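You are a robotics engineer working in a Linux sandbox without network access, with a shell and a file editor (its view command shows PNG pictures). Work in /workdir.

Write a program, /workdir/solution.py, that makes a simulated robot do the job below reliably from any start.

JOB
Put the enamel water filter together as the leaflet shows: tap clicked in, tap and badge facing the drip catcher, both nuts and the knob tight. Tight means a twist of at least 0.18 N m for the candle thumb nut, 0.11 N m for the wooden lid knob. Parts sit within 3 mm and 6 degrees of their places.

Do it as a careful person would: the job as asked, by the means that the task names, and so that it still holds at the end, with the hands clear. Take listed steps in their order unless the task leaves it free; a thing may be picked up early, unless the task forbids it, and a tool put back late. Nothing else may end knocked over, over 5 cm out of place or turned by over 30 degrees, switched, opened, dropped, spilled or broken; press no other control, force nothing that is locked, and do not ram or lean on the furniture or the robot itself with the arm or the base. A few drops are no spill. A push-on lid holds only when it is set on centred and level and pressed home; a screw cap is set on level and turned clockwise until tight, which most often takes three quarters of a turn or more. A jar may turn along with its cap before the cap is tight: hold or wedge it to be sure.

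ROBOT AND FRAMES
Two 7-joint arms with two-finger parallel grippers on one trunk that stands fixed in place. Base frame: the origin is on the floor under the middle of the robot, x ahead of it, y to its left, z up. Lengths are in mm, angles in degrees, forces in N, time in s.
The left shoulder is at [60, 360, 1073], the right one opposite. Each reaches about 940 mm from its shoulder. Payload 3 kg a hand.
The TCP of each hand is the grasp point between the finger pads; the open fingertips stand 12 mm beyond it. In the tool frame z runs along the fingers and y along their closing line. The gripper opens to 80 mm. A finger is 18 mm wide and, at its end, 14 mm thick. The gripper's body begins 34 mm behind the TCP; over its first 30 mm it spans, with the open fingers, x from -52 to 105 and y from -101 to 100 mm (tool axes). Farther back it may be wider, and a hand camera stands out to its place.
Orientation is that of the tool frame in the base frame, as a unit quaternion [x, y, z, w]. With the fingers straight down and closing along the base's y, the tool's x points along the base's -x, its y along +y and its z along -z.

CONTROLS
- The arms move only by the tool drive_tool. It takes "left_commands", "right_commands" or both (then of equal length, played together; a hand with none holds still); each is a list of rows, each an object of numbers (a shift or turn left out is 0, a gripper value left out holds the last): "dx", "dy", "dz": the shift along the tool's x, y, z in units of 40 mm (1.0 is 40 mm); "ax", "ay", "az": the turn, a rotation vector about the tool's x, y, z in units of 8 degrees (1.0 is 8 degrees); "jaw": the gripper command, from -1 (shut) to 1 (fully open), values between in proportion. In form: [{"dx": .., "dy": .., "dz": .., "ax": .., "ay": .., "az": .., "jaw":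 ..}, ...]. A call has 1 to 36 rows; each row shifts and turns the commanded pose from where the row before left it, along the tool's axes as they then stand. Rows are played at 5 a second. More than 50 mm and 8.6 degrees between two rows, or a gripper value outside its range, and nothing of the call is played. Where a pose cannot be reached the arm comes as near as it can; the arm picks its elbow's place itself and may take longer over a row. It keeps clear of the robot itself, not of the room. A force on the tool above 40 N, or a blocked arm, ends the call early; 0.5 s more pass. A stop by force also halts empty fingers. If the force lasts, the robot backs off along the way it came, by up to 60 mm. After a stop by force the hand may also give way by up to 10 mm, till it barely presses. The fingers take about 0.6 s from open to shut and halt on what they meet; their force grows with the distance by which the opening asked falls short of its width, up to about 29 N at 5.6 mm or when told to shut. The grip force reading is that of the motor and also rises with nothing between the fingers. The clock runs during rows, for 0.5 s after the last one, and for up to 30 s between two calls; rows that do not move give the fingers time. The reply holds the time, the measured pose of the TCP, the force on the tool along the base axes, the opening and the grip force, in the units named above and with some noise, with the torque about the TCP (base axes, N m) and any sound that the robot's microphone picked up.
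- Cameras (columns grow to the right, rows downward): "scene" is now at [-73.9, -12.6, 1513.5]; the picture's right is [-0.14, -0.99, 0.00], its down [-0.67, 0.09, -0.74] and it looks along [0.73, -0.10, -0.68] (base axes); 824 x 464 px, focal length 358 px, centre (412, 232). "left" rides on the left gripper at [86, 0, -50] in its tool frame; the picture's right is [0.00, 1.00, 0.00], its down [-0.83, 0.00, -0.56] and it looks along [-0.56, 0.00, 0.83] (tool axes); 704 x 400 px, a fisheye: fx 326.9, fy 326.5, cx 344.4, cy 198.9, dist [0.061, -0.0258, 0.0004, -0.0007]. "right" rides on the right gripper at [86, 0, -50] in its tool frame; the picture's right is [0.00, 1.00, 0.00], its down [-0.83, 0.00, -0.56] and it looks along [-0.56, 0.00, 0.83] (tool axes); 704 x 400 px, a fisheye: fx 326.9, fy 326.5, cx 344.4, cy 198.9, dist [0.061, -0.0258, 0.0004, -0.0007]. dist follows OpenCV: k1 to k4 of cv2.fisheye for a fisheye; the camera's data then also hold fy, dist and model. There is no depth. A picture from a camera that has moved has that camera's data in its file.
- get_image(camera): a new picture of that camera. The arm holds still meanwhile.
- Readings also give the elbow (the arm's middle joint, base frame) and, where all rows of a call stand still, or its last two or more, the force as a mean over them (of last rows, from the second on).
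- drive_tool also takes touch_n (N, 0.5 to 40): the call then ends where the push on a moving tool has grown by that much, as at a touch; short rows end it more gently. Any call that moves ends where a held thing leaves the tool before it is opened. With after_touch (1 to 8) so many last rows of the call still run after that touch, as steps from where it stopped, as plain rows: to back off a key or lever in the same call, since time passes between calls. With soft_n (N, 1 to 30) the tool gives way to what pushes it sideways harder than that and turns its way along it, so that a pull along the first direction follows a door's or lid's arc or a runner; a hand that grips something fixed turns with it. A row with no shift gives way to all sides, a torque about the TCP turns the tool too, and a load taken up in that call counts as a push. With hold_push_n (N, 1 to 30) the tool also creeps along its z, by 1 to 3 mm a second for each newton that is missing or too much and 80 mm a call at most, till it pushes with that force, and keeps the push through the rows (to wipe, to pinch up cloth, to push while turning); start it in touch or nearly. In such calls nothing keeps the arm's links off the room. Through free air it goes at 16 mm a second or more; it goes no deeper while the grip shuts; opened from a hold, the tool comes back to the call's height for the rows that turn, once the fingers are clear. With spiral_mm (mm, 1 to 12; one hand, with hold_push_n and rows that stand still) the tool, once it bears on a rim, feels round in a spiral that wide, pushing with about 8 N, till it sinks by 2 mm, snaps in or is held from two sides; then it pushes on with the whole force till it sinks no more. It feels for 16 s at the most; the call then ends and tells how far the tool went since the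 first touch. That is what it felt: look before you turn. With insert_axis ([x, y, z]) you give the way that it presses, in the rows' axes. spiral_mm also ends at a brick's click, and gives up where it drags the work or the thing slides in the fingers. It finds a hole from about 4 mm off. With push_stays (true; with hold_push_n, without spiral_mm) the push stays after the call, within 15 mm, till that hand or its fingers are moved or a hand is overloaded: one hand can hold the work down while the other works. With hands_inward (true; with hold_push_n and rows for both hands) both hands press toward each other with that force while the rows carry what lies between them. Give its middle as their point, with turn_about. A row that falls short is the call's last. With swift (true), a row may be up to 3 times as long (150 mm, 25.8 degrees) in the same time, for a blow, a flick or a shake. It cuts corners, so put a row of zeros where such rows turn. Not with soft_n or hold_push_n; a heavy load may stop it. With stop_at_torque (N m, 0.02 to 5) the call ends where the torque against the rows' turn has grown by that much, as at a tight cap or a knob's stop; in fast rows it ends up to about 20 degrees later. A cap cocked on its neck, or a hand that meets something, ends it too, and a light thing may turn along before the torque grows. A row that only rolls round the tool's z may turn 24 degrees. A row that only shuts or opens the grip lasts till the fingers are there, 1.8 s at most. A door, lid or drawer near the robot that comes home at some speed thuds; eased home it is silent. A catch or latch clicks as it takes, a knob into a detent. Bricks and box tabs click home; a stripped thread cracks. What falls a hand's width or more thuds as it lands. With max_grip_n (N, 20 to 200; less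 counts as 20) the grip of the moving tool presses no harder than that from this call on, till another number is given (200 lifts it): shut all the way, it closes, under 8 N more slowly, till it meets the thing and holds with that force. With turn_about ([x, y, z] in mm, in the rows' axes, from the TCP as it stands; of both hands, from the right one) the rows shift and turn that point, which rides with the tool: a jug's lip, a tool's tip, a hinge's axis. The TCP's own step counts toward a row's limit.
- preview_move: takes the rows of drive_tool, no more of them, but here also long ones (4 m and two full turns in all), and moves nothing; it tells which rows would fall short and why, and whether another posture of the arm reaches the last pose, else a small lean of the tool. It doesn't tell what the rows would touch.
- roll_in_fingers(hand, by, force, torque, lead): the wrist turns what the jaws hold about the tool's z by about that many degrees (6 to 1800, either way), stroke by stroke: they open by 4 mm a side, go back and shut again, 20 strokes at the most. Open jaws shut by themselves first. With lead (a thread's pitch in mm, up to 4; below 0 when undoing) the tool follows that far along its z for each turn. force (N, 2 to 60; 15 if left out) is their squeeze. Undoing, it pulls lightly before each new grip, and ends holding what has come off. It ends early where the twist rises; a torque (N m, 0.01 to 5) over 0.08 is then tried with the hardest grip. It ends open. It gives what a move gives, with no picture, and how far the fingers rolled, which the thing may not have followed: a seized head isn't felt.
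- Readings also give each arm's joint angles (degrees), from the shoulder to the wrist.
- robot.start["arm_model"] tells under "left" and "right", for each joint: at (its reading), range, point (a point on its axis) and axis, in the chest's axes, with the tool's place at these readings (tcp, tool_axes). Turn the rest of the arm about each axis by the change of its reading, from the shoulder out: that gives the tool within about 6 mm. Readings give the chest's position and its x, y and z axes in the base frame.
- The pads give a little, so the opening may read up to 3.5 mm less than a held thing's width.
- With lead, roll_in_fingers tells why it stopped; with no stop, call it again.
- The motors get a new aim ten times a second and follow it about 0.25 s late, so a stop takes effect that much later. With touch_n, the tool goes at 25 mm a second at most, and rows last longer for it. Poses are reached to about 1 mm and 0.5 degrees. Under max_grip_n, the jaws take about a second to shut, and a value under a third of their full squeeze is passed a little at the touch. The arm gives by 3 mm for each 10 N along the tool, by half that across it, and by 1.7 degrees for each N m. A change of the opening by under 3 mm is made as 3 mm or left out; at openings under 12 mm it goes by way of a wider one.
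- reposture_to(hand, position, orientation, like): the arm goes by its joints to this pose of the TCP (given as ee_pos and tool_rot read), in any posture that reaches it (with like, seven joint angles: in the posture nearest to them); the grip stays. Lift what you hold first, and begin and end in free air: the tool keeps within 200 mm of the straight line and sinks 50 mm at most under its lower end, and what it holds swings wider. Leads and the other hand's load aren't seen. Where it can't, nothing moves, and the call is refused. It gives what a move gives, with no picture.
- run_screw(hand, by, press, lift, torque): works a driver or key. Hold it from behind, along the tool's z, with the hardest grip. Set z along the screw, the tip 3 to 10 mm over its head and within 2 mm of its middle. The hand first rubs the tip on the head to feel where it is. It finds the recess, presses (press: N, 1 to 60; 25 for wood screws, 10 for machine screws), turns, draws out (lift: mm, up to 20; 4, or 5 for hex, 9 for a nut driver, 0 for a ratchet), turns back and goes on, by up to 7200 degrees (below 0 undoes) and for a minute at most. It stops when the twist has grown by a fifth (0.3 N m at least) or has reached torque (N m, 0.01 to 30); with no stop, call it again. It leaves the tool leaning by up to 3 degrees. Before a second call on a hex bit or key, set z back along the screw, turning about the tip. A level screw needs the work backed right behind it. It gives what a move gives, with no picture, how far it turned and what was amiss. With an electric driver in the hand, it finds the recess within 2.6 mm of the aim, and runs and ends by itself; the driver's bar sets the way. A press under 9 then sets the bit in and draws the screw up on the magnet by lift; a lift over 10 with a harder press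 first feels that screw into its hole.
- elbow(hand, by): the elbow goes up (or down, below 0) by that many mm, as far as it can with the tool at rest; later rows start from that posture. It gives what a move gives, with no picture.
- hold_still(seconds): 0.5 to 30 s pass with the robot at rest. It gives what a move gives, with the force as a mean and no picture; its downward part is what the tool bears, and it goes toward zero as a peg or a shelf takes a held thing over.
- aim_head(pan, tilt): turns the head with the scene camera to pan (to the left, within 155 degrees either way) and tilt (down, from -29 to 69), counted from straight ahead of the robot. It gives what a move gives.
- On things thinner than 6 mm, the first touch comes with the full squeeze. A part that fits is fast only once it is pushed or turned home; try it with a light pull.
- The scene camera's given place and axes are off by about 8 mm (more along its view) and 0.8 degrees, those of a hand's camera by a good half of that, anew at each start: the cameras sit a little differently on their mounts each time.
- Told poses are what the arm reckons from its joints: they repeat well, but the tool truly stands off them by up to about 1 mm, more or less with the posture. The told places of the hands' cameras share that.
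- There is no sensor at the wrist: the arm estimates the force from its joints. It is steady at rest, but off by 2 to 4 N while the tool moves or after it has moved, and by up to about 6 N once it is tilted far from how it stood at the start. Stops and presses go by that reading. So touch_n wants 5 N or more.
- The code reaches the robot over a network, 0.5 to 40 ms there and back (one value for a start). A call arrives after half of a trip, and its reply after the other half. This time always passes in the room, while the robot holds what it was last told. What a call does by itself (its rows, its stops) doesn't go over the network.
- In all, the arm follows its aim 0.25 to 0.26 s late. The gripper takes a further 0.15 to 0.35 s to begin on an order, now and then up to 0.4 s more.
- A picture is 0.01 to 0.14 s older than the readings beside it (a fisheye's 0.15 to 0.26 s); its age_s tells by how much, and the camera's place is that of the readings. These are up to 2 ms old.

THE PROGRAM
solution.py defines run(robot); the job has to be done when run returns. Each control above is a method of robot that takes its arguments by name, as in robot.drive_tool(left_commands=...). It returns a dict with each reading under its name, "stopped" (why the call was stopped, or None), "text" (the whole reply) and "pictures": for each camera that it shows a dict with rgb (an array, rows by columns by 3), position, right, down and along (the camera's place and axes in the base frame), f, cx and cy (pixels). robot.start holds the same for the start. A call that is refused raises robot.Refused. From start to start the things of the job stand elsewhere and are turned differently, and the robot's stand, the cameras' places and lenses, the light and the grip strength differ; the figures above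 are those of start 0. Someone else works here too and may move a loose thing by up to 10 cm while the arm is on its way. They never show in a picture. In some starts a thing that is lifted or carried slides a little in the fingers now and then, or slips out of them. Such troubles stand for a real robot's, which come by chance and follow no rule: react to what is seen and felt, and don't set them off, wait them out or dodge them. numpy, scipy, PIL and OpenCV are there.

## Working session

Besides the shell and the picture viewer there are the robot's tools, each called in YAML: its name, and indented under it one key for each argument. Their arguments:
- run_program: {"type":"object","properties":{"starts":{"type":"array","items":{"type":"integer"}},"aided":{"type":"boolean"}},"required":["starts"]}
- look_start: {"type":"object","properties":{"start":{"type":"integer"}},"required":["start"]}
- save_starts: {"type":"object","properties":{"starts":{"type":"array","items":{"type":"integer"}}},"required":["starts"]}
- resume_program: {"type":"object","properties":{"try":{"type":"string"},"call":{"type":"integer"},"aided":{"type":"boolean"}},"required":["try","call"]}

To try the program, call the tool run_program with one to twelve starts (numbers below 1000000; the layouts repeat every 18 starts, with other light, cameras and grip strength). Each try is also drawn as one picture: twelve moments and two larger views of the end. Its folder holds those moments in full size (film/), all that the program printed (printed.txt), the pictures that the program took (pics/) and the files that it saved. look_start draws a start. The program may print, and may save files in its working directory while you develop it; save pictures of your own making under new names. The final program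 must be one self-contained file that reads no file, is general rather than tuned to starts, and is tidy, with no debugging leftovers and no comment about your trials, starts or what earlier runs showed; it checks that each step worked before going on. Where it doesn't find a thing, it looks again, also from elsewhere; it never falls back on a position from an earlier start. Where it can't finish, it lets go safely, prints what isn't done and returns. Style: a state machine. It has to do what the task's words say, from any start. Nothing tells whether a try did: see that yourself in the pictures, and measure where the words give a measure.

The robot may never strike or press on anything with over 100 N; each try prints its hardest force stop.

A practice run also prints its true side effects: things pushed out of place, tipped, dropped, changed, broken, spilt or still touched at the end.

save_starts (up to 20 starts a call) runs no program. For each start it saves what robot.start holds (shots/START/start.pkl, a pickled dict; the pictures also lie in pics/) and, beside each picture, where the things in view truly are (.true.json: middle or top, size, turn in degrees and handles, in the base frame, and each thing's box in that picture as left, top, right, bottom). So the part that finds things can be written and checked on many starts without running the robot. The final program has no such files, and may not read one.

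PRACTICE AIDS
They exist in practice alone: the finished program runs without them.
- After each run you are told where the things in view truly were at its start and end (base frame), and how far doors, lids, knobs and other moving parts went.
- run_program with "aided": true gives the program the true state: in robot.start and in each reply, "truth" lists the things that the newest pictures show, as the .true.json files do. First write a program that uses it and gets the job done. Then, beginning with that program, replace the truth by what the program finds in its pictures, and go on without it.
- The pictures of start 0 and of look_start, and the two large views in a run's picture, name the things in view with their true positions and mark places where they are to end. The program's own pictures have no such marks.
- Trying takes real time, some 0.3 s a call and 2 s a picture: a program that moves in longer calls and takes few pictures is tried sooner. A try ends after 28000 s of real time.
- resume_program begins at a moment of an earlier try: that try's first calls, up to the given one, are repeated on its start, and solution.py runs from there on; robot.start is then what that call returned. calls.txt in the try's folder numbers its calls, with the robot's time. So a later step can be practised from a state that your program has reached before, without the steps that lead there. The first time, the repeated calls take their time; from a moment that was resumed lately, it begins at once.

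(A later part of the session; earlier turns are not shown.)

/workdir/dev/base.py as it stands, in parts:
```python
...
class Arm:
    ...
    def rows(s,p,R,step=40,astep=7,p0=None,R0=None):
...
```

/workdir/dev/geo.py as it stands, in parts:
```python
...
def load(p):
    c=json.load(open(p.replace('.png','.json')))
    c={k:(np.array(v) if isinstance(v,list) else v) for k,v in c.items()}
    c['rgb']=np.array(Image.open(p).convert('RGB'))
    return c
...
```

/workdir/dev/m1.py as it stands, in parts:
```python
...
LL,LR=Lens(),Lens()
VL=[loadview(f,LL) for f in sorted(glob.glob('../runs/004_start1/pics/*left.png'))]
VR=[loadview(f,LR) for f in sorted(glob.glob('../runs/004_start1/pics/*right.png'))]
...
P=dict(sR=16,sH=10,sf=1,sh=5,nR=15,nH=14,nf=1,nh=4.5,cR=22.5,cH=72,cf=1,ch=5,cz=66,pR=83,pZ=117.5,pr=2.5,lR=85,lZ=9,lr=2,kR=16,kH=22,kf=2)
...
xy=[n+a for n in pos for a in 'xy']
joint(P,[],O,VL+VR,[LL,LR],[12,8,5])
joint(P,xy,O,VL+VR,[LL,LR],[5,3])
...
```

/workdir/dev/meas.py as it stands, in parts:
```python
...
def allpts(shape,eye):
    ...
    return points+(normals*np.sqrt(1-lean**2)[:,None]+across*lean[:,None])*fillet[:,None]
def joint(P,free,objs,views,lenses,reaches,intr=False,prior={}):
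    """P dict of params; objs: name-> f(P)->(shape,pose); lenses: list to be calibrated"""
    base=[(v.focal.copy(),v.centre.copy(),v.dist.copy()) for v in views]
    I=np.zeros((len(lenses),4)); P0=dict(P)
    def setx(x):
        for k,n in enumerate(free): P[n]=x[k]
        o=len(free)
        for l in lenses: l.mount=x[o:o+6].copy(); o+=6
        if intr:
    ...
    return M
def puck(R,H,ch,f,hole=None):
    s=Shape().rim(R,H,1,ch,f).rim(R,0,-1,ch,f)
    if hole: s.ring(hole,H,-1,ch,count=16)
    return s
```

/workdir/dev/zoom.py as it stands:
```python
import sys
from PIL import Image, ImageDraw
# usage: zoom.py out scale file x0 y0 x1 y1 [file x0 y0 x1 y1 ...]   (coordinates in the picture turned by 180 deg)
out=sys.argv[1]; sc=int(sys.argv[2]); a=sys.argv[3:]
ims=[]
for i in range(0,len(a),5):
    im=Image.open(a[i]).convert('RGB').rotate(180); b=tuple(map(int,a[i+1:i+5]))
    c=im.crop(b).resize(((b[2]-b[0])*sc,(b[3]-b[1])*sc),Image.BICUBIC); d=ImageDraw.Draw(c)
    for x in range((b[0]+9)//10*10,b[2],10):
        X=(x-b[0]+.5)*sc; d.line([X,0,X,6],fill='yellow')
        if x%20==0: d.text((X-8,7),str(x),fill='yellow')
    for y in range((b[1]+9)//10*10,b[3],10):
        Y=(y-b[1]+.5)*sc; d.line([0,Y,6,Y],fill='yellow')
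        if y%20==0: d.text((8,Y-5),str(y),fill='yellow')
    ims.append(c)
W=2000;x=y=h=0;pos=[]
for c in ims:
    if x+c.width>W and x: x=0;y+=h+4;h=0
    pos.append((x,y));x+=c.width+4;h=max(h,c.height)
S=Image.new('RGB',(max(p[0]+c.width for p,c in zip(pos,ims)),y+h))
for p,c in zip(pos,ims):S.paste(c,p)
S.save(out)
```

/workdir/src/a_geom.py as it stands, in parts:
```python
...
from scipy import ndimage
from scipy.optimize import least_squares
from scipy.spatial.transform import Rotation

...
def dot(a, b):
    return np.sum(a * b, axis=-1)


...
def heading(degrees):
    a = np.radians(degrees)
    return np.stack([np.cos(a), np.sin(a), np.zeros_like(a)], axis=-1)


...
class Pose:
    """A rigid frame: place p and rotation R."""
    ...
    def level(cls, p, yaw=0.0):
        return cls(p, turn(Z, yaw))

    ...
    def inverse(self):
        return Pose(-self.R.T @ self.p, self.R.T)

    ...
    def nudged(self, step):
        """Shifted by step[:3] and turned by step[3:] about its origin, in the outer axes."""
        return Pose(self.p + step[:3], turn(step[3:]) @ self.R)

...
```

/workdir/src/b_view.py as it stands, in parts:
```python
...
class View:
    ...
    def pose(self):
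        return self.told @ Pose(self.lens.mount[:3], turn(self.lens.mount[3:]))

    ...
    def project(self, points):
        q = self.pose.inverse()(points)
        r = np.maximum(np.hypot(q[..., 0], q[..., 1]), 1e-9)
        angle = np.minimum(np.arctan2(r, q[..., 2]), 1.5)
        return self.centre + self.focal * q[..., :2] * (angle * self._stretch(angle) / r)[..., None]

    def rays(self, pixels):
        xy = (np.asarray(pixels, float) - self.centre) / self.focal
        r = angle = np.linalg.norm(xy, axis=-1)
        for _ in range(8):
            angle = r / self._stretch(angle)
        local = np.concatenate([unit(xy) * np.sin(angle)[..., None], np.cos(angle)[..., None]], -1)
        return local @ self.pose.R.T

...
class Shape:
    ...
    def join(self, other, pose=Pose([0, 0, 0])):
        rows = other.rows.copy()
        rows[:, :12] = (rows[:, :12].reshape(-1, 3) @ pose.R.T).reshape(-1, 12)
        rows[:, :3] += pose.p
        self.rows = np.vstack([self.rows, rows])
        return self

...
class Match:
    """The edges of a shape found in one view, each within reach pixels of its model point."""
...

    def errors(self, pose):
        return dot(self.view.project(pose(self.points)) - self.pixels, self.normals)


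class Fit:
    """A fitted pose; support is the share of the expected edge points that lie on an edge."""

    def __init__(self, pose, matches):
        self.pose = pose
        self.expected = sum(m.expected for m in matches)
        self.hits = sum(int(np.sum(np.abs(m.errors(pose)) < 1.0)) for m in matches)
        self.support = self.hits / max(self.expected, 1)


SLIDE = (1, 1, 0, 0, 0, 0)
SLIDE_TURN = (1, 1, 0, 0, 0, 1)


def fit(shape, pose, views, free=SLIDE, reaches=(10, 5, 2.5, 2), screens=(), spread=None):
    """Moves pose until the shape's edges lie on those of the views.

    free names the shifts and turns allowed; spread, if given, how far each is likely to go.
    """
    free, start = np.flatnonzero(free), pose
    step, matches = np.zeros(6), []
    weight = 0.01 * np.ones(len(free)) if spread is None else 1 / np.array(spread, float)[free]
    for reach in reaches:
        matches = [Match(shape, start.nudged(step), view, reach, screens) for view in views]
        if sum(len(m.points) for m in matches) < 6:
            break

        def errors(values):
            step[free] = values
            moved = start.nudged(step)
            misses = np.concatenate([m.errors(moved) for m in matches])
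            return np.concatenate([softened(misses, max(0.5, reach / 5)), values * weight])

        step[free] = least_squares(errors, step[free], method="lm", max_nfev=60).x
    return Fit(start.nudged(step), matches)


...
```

```bash
cd /workdir/src; python3 - <<'E'
s=open('b_view.py').read()
a=s.index('    def errors(self, pose):'); 
s=s[:a]+'''    def errors(self, pose):
        return dot(self.view.project(pose(self.points)) - self.pixels, self.normals)

    def slopes(self, pose, about):
        """How the errors change as the shape is nudged: shifted, and turned about a point."""
        points = pose(self.points)
        pixels = self.view.project(points[:, None] + 0.01 * np.vstack([np.zeros(3), np.eye(3)]))
        shift = dot(pixels[:, 1:] - pixels[:, :1], self.normals[:, None]) / 0.01
        return np.hstack([shift, np.radians(np.cross(points - about, shift))])


class Fit:
    """A fitted pose; support is the share of the expected edge points that lie on an edge."""

    def __init__(self, pose, matches):
        self.pose = pose
        self.expected = sum(m.expected for m in matches)
        self.hits = sum(int(np.sum(np.abs(m.errors(pose)) < 1.2)) for m in matches)
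        self.support = self.hits / max(self.expected, 1)


def robust_step(slopes, errors, scale, values, spread):
    """One Gauss-Newton step that makes little of errors beyond scale."""
    weighted = slopes / (1 + (errors / scale) ** 2)[:, None]
    prior = 1 / np.asarray(spread, float) ** 2
    return -np.linalg.solve(weighted.T @ slopes + np.diag(prior), weighted.T @ errors + prior * values)


SLIDE = (50, 50, 0, 0, 0, 0)
SLIDE_TURN = (50, 50, 0, 0, 0, 50)


def fit(shape, pose, views, spread=SLIDE, reaches=(10, 5, 2.5, 2), screens=()):
    """Moves pose until the shape's edges lie on those of the views.

    spread tells how far each shift (mm) and turn (degrees) is likely to go; 0 holds it.
    """
    free, step, matches = np.flatnonzero(spread), np.zeros(6), []
    for reach in reaches:
        matches = [Match(shape, pose.nudged(step), view, reach, screens) for view in views]
        if sum(len(m.points) for m in matches) < 6:
            break
        for scale in (reach, reach / 2, reach / 4, reach / 4):
            moved = pose.nudged(step)
            slopes = np.vstack([m.slopes(moved, moved.p) for m in matches])[:, free]
            errors = np.concatenate([m.errors(moved) for m in matches])
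            step[free] += robust_step(slopes, errors, scale, step[free], np.array(spread)[free])
    return Fit(pose.nudged(step), matches)

'''
open('b_view.py','w').write(s)
s=open('a_geom.py').read().replace('from scipy.optimize import least_squares\n','');open('a_geom.py','w').write(s)
E
cd ../dev; python3 - <<'E'
s=open('meas.py').read()
a=s.index('def joint(');b=s.index('def puck(')
s=s[:a]+'''def joint(P,free,objs,views,lenses,reaches,intr=False,prior={},vs=0.4,far=520,quiet=False):
    P0=dict(P); nf=len(free); nl=len(lenses); LP=10
    for v in views:
        if not hasattr(v,'off'): v.off=np.zeros(6); v.told0=v.told; v.base=(v.focal.copy(),v.centre.copy(),v.dist.copy())
    for l in lenses:
        if not hasattr(l,'intr'): l.intr=np.zeros(4)
    def setv(v):
        v.told=v.told0.nudged(v.off); i=getattr(v.lens,'intr',np.zeros(4)); v.focal=v.base[0]+i[0]; v.centre=v.base[1]+i[1:3]; v.dist=v.base[2]+[i[3]/100,0,0,0]
    N=nf+LP*nl+6*len(views)
    spread=np.concatenate([[prior.get(n,10) for n in free]]+[[10,10,10,2,2,2]+[5 if intr else 1e-5]*4]*nl+[[vs+1e-5]*3+[vs/10+1e-6]*3]*len(views))
    for reach in reaches:
        M={}
        for n,f in objs.items():
            s,p=f(P); M[n]=[]
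            for v in views:
                if np.linalg.norm(v.pose.p-p.p)>far: continue
                m=Match(s,p,v,reach,getattr(f,'screens',()))
                if len(m.points)<6 or (reach<4 and (np.abs(m.errors(p))<2).sum()<0.35*m.expected): continue
                a=allpts(s,p.inverse()(v.pose.p)); m.idx=np.linalg.norm(a[None]-m.points[:,None],axis=2).argmin(1); M[n].append(m)
        for scale in (reach,reach/2,reach/4,reach/4):
            J=[];Er=[]
            for n,f in objs.items():
                s,p=f(P); var={}
                for k,a in enumerate(free):
                    P[a]+=.01; s2,p2=f(P); P[a]-=.01
                    if s2.rows.shape==s.rows.shape and (np.abs(s2.rows-s.rows).max()>1e-6 or np.abs(p2.p-p.p).max()>1e-6 or np.abs(p2.R-p.R).max()>1e-7): var[k]=(s2,p2)
                for m in M[n]:
                    v=m.view; m.points=allpts(s,p.inverse()(v.pose.p))[m.idx]; e=m.errors(p); S=m.slopes(p,v.pose.p)
                    j=np.zeros((len(e),N))
                    for k,(s2,p2) in var.items(): j[:,k]=dot(p2(allpts(s2,p2.inverse()(v.pose.p))[m.idx])-p(m.points),S[:,:3])/.01
                    if v.lens in lenses:
                        o=nf+LP*lenses.index(v.lens); j[:,o:o+3]=-S[:,:3]@v.told.R; j[:,o+3:o+6]=-S[:,3:]@v.told.R
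                        if intr:
                            for k in range(4):
                                v.lens.intr[k]+=.01; setv(v); j[:,o+6+k]=(m.errors(p)-e)/.01; v.lens.intr[k]-=.01
                            setv(v)
                    o=nf+LP*nl+6*views.index(v); j[:,o:o+6]=-S
                    J.append(j);Er.append(e)
            x=np.concatenate([[P[a]-P0[a] for a in free]]+[np.r_[l.mount,l.intr] for l in lenses]+[v.off for v in views])
            x=x+robust_step(np.vstack(J),np.concatenate(Er),scale,x,spread)
            for k,a in enumerate(free):P[a]=P0[a]+x[k]
            for k,l in enumerate(lenses): l.mount=x[nf+LP*k:][:6].copy(); l.intr=x[nf+LP*k+6:][:4].copy()
            for k,v in enumerate(views): v.off=x[nf+LP*nl+6*k:][:6].copy(); setv(v)
    if quiet: return
    for n,f in objs.items(): print('  %-4s'%n,' '.join('%s:%d/%.2f'%(os.path.basename(m.view.name)[:3],len(m.points),np.median(np.abs(m.errors(f(P)[1])))) for m in M[n]))
    print({n:round(float(P[n]),2) for n in free}); print([(l.mount,l.intr) for l in lenses])
    return M
'''+s[b:]
open('meas.py','w').write(s)
s=open('m1.py').read()
s=s[:s.index('joint(P,[]')]+'''joint(P,[],O,VL+VR,[LL,LR],[12,8,5],quiet=True)
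joint(P,xy,O,VL+VR,[LL,LR],[5,3],quiet=True)
dims=[k for k in P if k not in xy]
joint(P,xy+dims,O,VL+VR,[LL,LR],[4,3,2,2])
for v in VL+VR: print(os.path.basename(v.name),v.off)
pickle.dump((P,LL,LR,VL,VR),open('m1.pkl','wb'))
joint(P,xy+dims,O,VL+VR,[LL,LR],[2,2],intr=True)
'''
open('m1.py','w').write(s)
E
time python3 m1.py
```

```text
  s0   000:64/0.31 071:49/0.17 075:64/0.09 000:64/0.17 097:40/0.07 102:64/0.17 106:64/0.10 111:64/0.14 116:64/0.19 121:64/0.18
  s1   071:64/0.17 075:47/0.25 000:64/0.36 097:45/0.10 102:64/0.09 106:64/0.10 121:37/0.17
  n0   000:64/0.19 057:23/0.20 075:16/0.21 000:64/0.16 102:64/0.11 106:46/0.11 111:64/0.23 116:64/0.19 121:64/0.16
  n1   000:63/0.14 102:50/0.19 106:32/0.22
  c0   075:23/0.15 000:85/0.27 087:84/0.17 097:39/0.15 102:78/0.13 106:71/0.23 121:23/0.13
  c1   071:86/0.09 075:43/0.07 000:83/0.26 097:82/0.12 102:83/0.20 106:69/0.18 111:22/0.10 116:9/0.14 121:67/0.67
  t    042:31/0.23 057:178/0.22 066:87/0.38 071:88/0.67
  h    071:103/0.15 000:150/0.10 087:179/0.18 092:147/0.21 097:104/0.47
  l    004:67/0.17 009:78/0.17 014:50/0.25 019:36/0.20 023:36/0.23 028:38/0.24 033:83/0.44 038:44/0.34 042:85/0.12 047:74/0.28 052:63/0.12 057:42/0.22 061:22/0.39 066:42/0.19
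  k    087:48/0.14 092:40/0.13 097:48/0.10 106:28/0.33 125:48/0.13
{'s0x': 582.18, 's0y': -61.27, 's1x': 673.51, 's1y': -234.43, 'n0x': 584.96, 'n0y': 22.41, 'n1x': 634.67, 'n1y': -373.62, 'c0x': 737.44, 'c0y': -372.16, 'c1x': 626.11, 'c1y': -133.87, 'tx': 816.72, 'ty': 307.74, 'hx': 833.07, 'hy': -172.54, 'lx': 744.42, 'ly': 580.75, 'kx': 865.68, 'ky': -330.52, 'sR': 15.9, 'sH': 9.8, 'sf': 1.01, 'sh': 4.54, 'nR': 15.03, 'nH': 13.97, 'nf': 1.4, 'nh': 4.16, 'cR': 22.75, 'cH': 71.89, 'cf': 1.11, 'ch': 4.75, 'cz': 66.02, 'pR': 83.64, 'pZ': 118.2, 'pr': 1.87, 'lR': 84.68, 'lZ': 8.32, 'lr': 2.57, 'kR': 15.65, 'kH': 20.74, 'kf': -0.36}
[(array([-0.55, -4.12,  6.01,  0.26,  0.22,  0.05]), array([0., 0., 0., 0.])), (array([-0.39, -0.22,  0.55,  0.24, -0.08, -0.22]), array([0., 0., 0., 0.]))]
000_left.png [ 0.17 -0.02  0.1  -0.   -0.01  0.01]
004_left.png [-0.06  0.01 -0.18 -0.01  0.01  0.  ]
009_left.png [ 0.25  0.1   0.52  0.01 -0.02 -0.  ]
014_left.png [-0.01  0.11 -0.04 -0.01 -0.    0.  ]
019_left.png [ 0.18  0.07 -0.09 -0.   -0.01 -0.01]
023_left.png [ 0.21 -0.03 -0.16 -0.01 -0.01 -0.01]
028_left.png [ 0.21 -0.04 -0.2  -0.01 -0.01 -0.01]
033_left.png [-0.27 -0.04 -0.72 -0.03  0.02  0.01]
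038_left.png [ 0.03 -0.24 -0.48 -0.02  0.02 -0.01]
042_left.png [-0.56 -0.33  0.24 -0.    0.01  0.  ]
047_left.png [-0.37 -0.21 -0.12 -0.    0.    0.  ]
052_left.png [ 0.29  0.65  0.38  0.02 -0.02  0.01]
057_left.png [-0.06 -0.04 -0.12  0.    0.01  0.03]
061_left.png [ 0.21 -0.28 -0.07 -0.01 -0.   -0.01]
066_left.png [ 0.16  0.18  0.33  0.02 -0.02 -0.01]
071_left.png [ 0.16  0.05  0.28 -0.01 -0.02 -0.01]
075_left.png [ 0.18 -0.33  0.36 -0.03 -0.01  0.03]
080_left.png [0. 0. 0. 0. 0. 0.]
000_right.png [-0.24  0.6  -0.13  0.05  0.01  0.  ]
087_right.png [-0.05  0.41 -0.28  0.01  0.02 -0.  ]
092_right.png [ 0.15 -0.48  0.76 -0.01 -0.01 -0.01]
097_right.png [ 0.31  0.74  1.11  0.03 -0.03  0.03]
102_right.png [ 0.48  0.21  0.09  0.01 -0.02 -0.02]
106_right.png [ 0.16 -0.4   0.03 -0.01 -0.02 -0.03]
111_right.png [-0.23 -0.04  0.59 -0.01 -0.   -0.01]
116_right.png [-0.04  0.15 -0.65  0.    0.01  0.  ]
121_right.png [-1.05 -0.57 -0.69 -0.05  0.04  0.03]
125_right.png [-0.22 -0.24 -0.37 -0.    0.01 -0.  ]
  s0   000:64/0.30 071:48/0.18 075:64/0.08 000:64/0.17 097:40/0.10 102:64/0.16 106:64/0.10 111:64/0.14 116:64/0.21 121:64/0.18
  s1   071:64/0.18 075:47/0.21 000:64/0.37 097:45/0.10 102:64/0.10 106:64/0.10 121:37/0.17
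  n0   000:64/0.18 057:27/0.17 075:17/0.25 000:64/0.13 102:64/0.11 106:45/0.13 111:64/0.26 116:64/0.17 121:64/0.15
  n1   000:63/0.14 102:50/0.19 106:32/0.20
  c0   075:23/0.13 000:85/0.28 087:84/0.15 097:39/0.18 102:80/0.13 106:71/0.22 121:23/0.19
  c1   071:86/0.11 075:43/0.05 080:6/0.39 000:83/0.27 097:82/0.13 102:83/0.17 106:69/0.18 111:22/0.12 116:9/0.17 121:67/0.61
  t    042:32/0.18 057:178/0.24 066:85/0.41 071:87/0.64
  h    071:102/0.17 000:150/0.11 087:179/0.17 092:146/0.21 097:104/0.46
  l    004:67/0.13 009:78/0.17 014:50/0.23 019:37/0.22 023:36/0.28 028:38/0.31 033:84/0.47 038:43/0.29 042:85/0.15 047:74/0.28 052:63/0.11 057:42/0.19 061:21/0.27 066:42/0.17
  k    087:48/0.13 092:40/0.16 097:48/0.11 106:28/0.33 125:48/0.12
{'s0x': 582.12, 's0y': -61.29, 's1x': 673.44, 's1y': -234.5, 'n0x': 584.9, 'n0y': 22.42, 'n1x': 634.55, 'n1y': -373.71, 'c0x': 737.42, 'c0y': -372.23, 'c1x': 626.03, 'c1y': -133.95, 'tx': 816.56, 'ty': 307.68, 'hx': 833.14, 'hy': -172.6, 'lx': 744.45, 'ly': 580.61, 'kx': 865.66, 'ky': -330.64, 'sR': 15.9, 'sH': 9.79, 'sf': 1.0, 'sh': 4.54, 'nR': 15.02, 'nH': 13.99, 'nf': 1.39, 'nh': 4.16, 'cR': 22.75, 'cH': 71.87, 'cf': 1.11, 'ch': 4.75, 'cz': 66.02, 'pR': 83.69, 'pZ': 118.14, 'pr': 1.87, 'lR': 84.74, 'lZ': 8.35, 'lr': 2.5, 'kR': 15.65, 'kH': 20.59, 'kf': -0.51}
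[(array([-0.59, -4.33,  5.83,  0.38,  0.06,  0.06]), array([ 0.06, -0.9 , -0.89,  0.12])), (array([-0.54, -0.21,  0.68,  0.28, -0.31, -0.23]), array([-0.35, -1.52, -0.1 ,  0.03]))]
real	0m9.523s
user	0m13.158s
sys	0m0.327s
```

```bash
cd /workdir; P=runs/004_start1/pics; python3 dev/zoom.py pics/z.png 3 $P/080_left.png 90 90 660 400 $P/075_left.png 110 0 600 400 ; python3 dev/zoom.py pics/z2.png 3 $P/071_left.png 190 60 550 400 $P/092_right.png 150 120 570 400 $P/087_right.png 220 130 500 400 $P/097_right.png 220 50 500 300
```

```text
(no output)
```

View /workdir/pics/z.png

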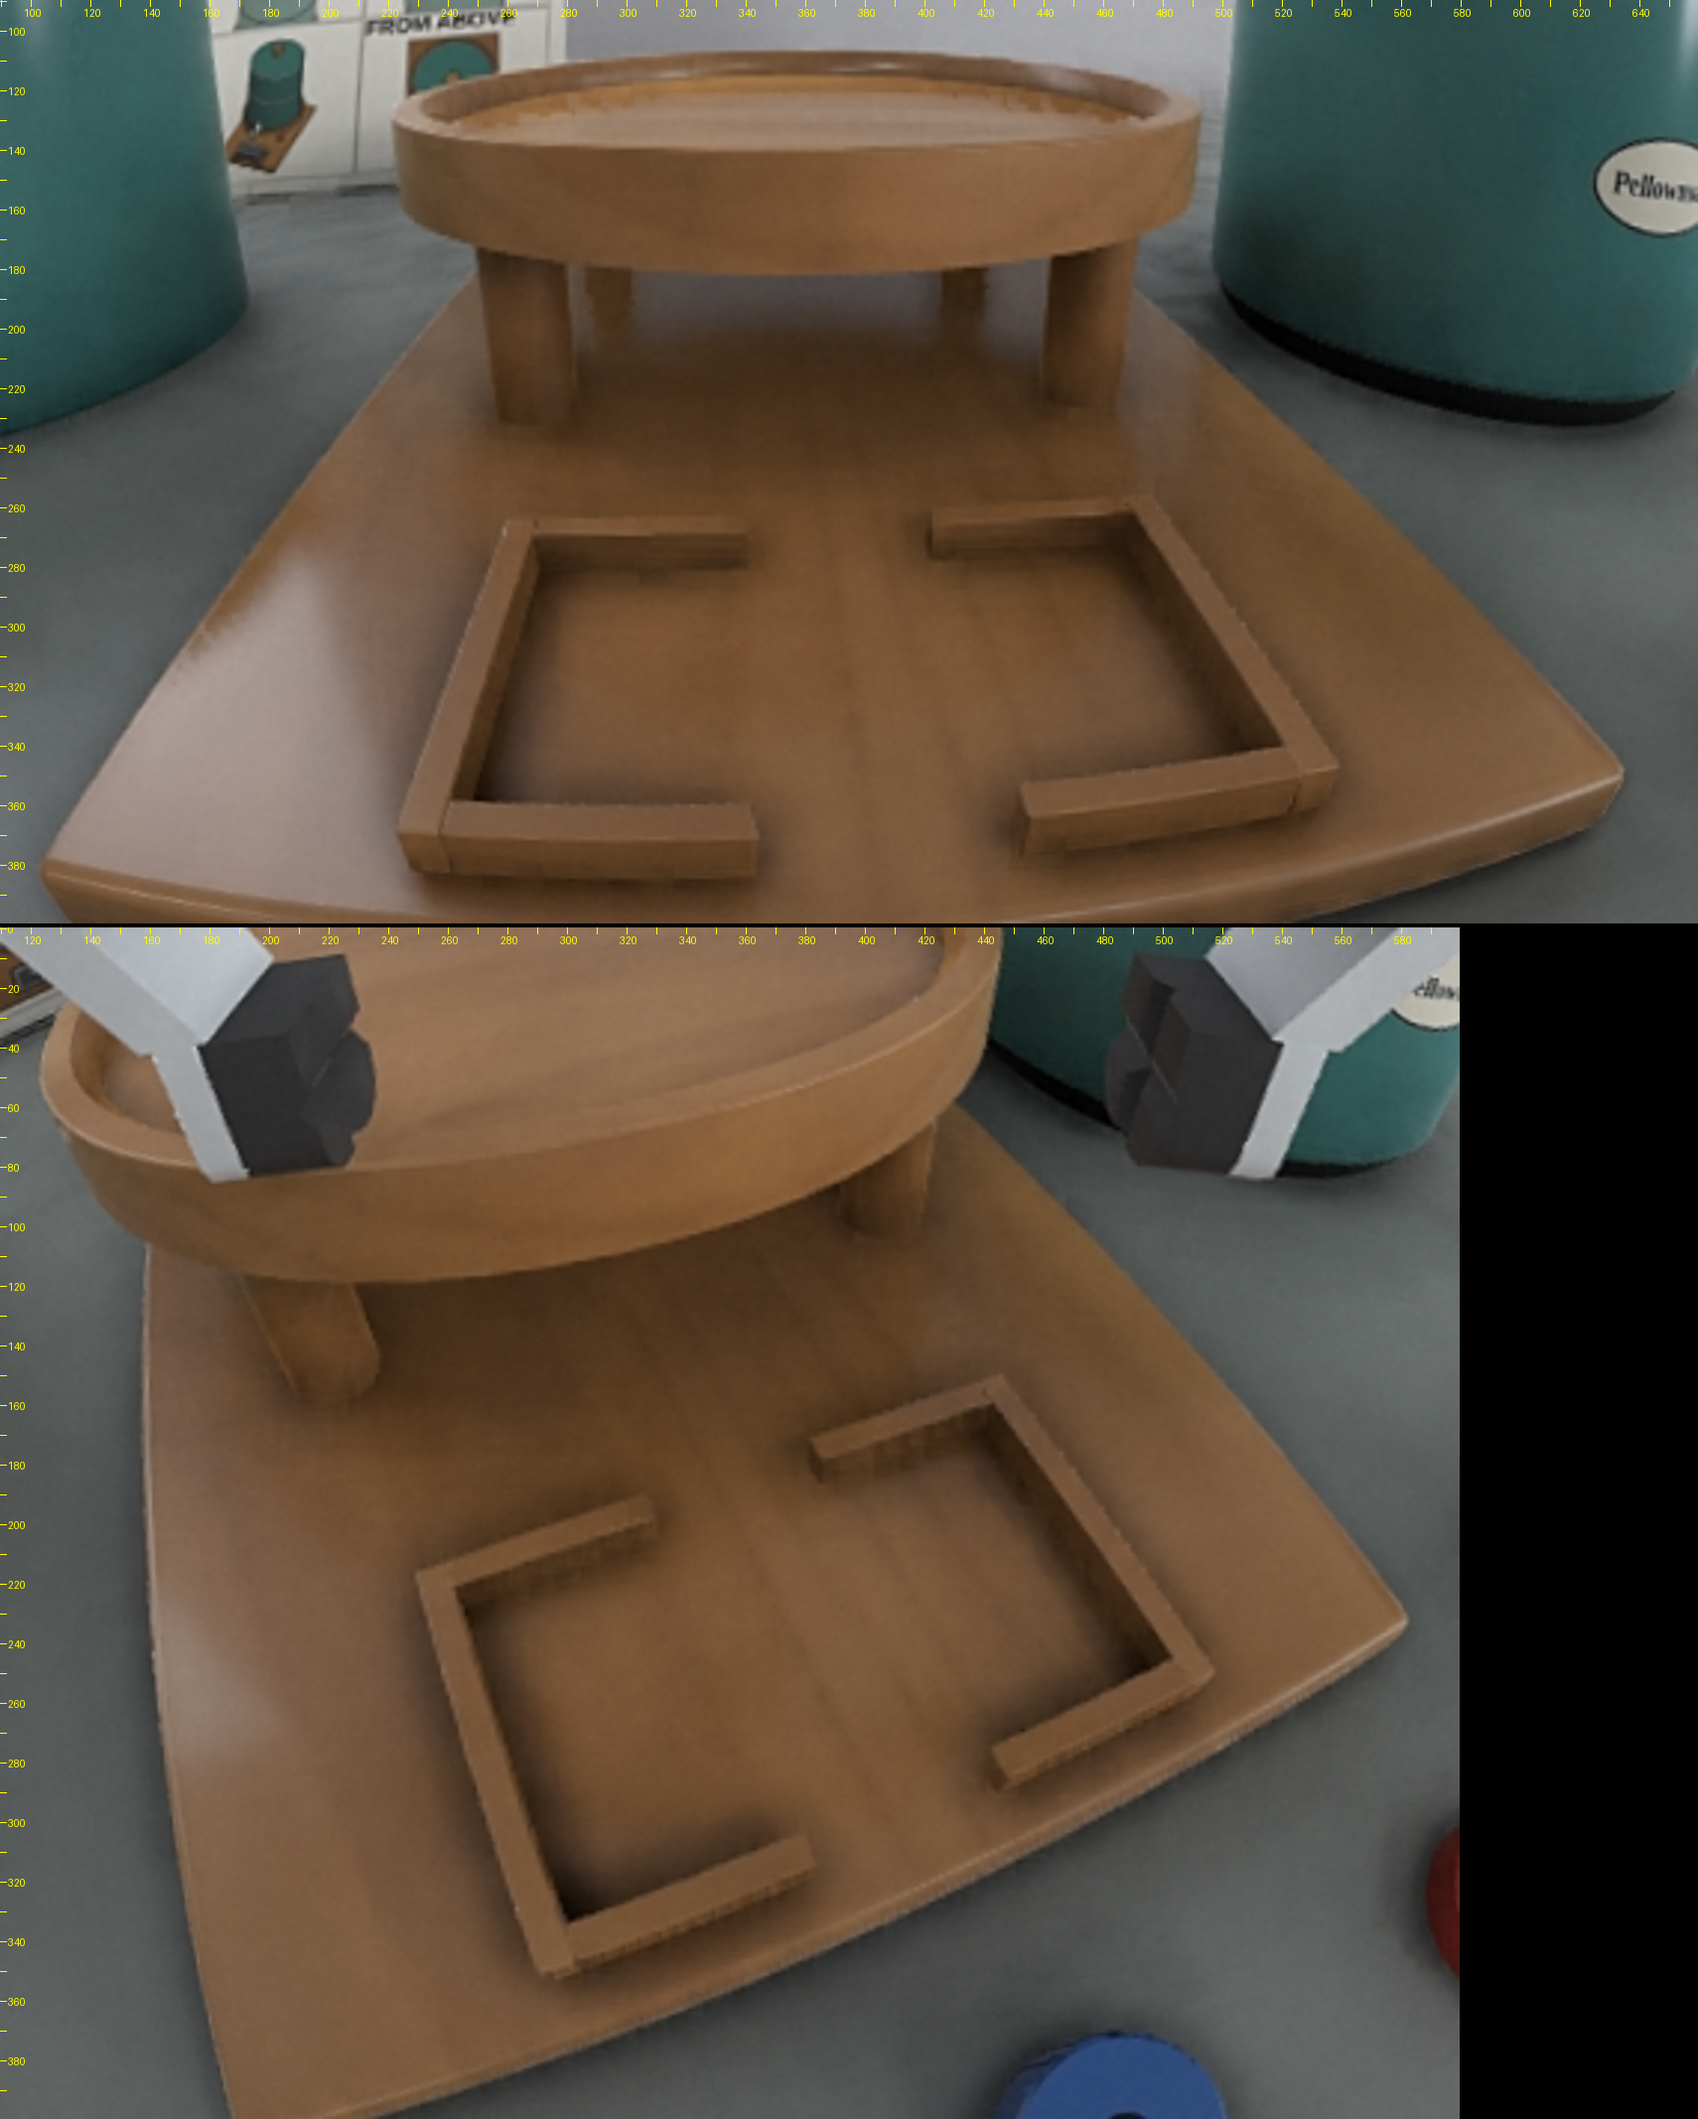

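View /workdir/pics/z2.png

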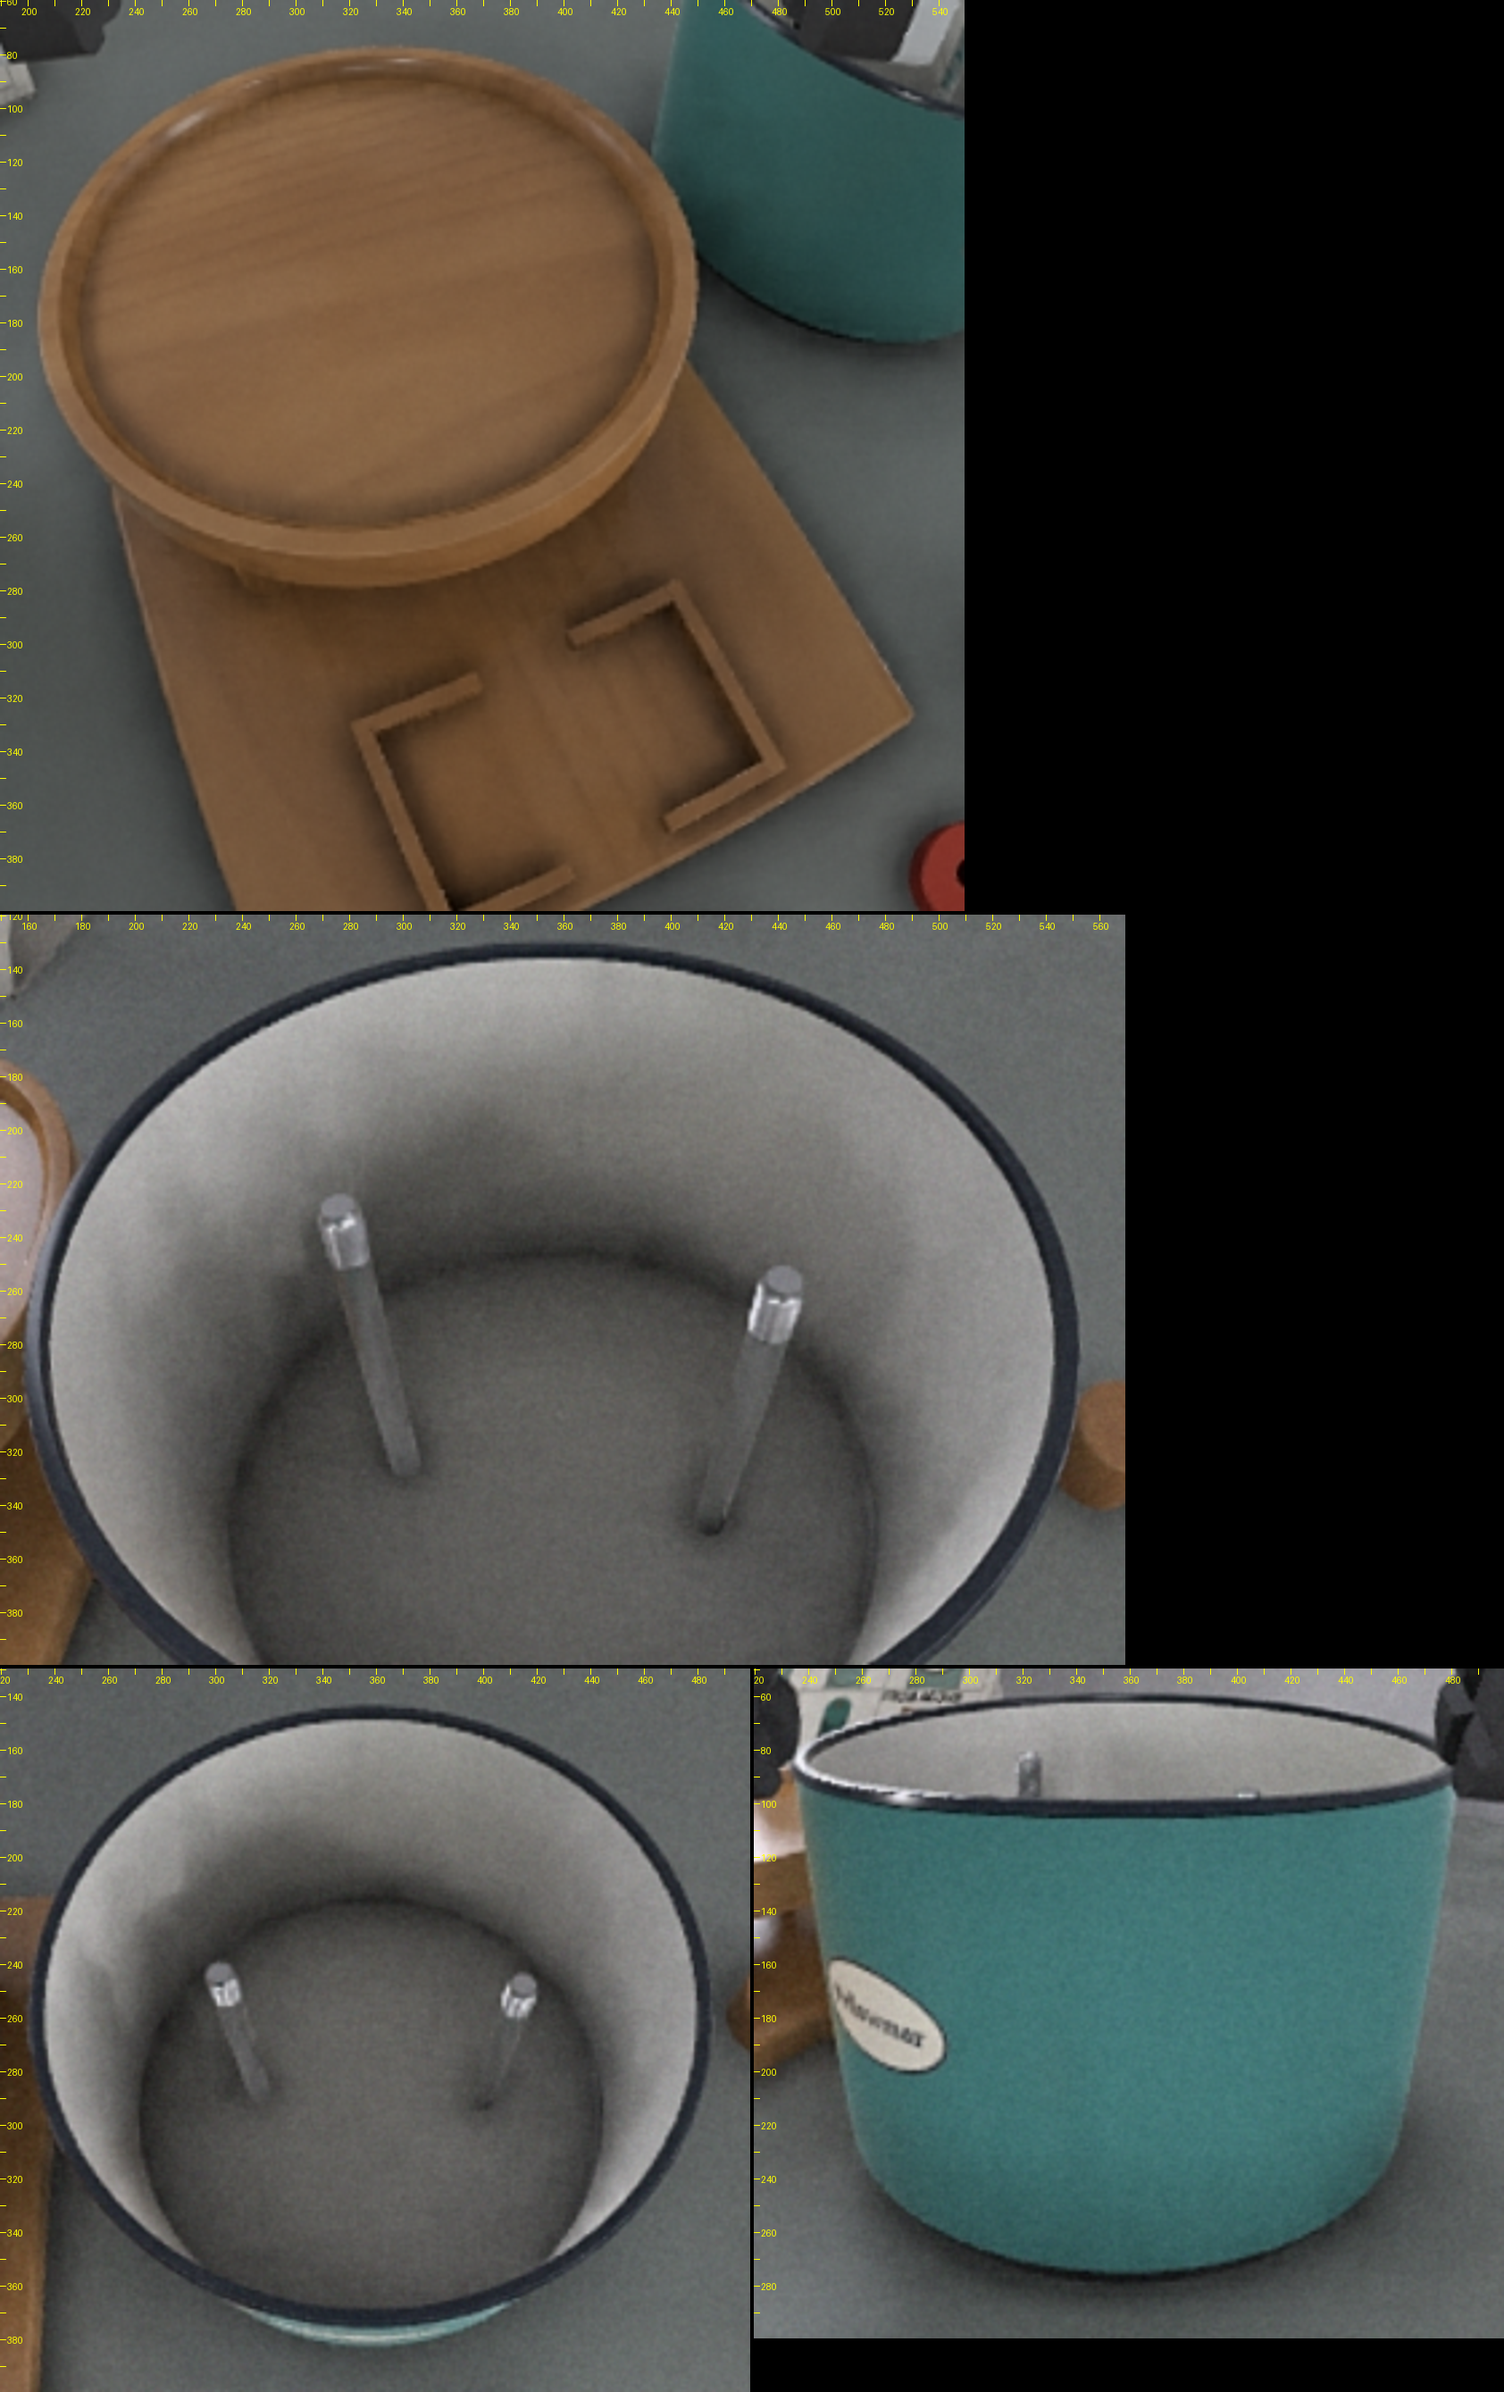

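```bash
cd /workdir/dev; cat > m2.py <<'E'
from meas import *
P,LL,LR,VL,VR=pickle.load(open('m1.pkl','rb'))
V={os.path.basename(v.name)[:3]:v for v in VL[1:]+VR[1:]}
def tri(*obs):
    A=np.zeros((3,3));b=np.zeros(3)
    for n,u,w in obs:
        v=V[n];r=v.rays([703-u,399-w]);M=np.eye(3)-np.outer(r,r);A+=M;b+=M@v.pose.p
    p=np.linalg.solve(A,b); return p
def onp(n,u,w,o,nrm):
    v=V[n];r=v.rays([703-u,399-w]); return v.pose.p+r*dot(o-v.pose.p,nrm)/dot(r,nrm)
if __name__=='__main__':
  S=Pose.level([768.5,41,730],3).inverse()
  for n,a,b in (('oFL',(223.5,368.5),(291.2,351.5)),('oFR',(538.5,346.5),(516.5,249.5)),('oBL',(259.5,264.2),(249.2,216.5)),('oBR',(476.2,255.5),(445.5,149.5)),('iFL',(241.2,358.2),(299.5,334.8)),('iFR',(520.5,340.2),(503.2,243.8)),('iBL',(268.2,269.8),(261.8,220.8)),('iBR',(469.8,260.8),(442.2,158.8)),('arm',(343.8,371.2),(383.8,312.8)),('cornerFR',(634,348),(581.5,232))):
    print(n,S(tri(('080',*a),('075',*b))))
  H=Pose.level([833.07,-172.5,730],-2).inverse()
  print('rod',H(tri(('092',275.9,227.8),('087',301.4,243),('097',322.2,81.4))),H(tri(('092',442,256.3),('087',414.5,247))))
  print('foot',H(tri(('092',300.8,324.9),('087',315.9,287))),H(tri(('092',415,347.2),('087',399.7,291.2))))
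  # tap side view
  T=Pose.level([615,412,730],-14); n=T.R[:,1]
  for nm,u,w,y in (('stem top',420,166,0),('stem bot',420,207.5,0),('stem tip',448,186,0),('lever top',289,62,0),('lever l',274,75,-4),('lever r',304.5,75,0),('body tl',262,178,-11),('body tr',399,178,-11),('body bl',271,229,-11),('rest bl',266,307.5,-22),('rest br',406,307.5,-22),('rest tl',264,297,-22),('rail l',262,246,-15),('rail r',403,246,-15)):
    print(nm,T.inverse()(onp('033',u,w,T([0,y,0]),n)))
  K=Pose.level([816.72,307.74,730],-16).inverse()
  print('socket',K(tri(('061',353.5,201),('066',359.5,262),('009',429,62),('038',314,28))))
  L=Pose([744.42,580.75,730]); n=heading(30)
  for nm,u,w in (('stud top',362.5,159),('boss top',362.5,199),('boss l',318.5,199),('boss r',407,199),('stud l',347,180),('stud r',378,180)): print(nm,L.inverse()(onp('052',u,w,L.p,n)))
  for nm,u,w in (('stud top',360.5,120),('boss top',360,147),('boss bot',333,177),('boss bot',387,177)): print(nm,L.inverse()(onp('047',u,w,L.p,n)))
E
python3 m2.py; cd ..; P=runs/004_start1/pics; python3 dev/zoom.py pics/z.png 4 $P/009_left.png 290 140 440 340 $P/014_left.png 270 130 450 320 $P/019_left.png 310 160 410 310  $P/038_left.png 220 190 500 360 $P/004_left.png 470 240 680 400 $P/038_left.png 30 90 230 280 
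```

```text
oFL [-133.94   50.6    19.37]
oFR [-132.48  -54.     18.91]
oBL [-70.15  51.54  19.07]
oBR [-68.66 -53.79  18.87]
iFL [-129.02   45.65   19.45]
iFR [-127.14  -49.79   18.09]
iBL [-74.43  46.48  18.72]
iBR [-74.03 -48.23  19.45]
arm [-132.57   12.46   17.88]
cornerFR [-139.92 -101.87   11.2 ]
rod [  0.93  39.15 108.54] [  0.93 -39.06 107.81]
foot [ 3.54 40.98  5.62] [  1.54 -40.34   8.65]
stem top [19.14  0.   42.03]
stem bot [20.55  0.   26.04]
stem tip [29.54  0.   34.53]
lever top [-20.38   0.    75.56]
lever l [-24.1   -4.    72.64]
lever r [-16.13   0.    71.54]
body tl [-29.4  -11.    44.04]
body tr [ 10.81 -11.    43.36]
body bl [-29.39 -11.    25.5 ]
rest bl [-33.46 -22.    -0.39]
rest br [ 14.86 -22.    -0.56]
rest tl [-33.1  -22.     5.08]
rail l [-32.18 -15.    21.64]
rail r [ 12.95 -15.    21.2 ]
socket [-103.57    0.81   34.6 ]
stud top [ 0.12 -0.21 51.59]
boss top [ 0.14 -0.24 39.25]
boss l [-5.83 10.11 39.26]
boss r [  6.18 -10.71  39.26]
stud l [-1.88  3.26 45.36]
stud r [ 2.14 -3.71 45.36]
stud top [ 0.14 -0.25 50.94]
boss top [ 0.03 -0.05 38.97]
boss bot [-6.07 10.52 24.93]
boss bot [  6.11 -10.58  24.87]
```

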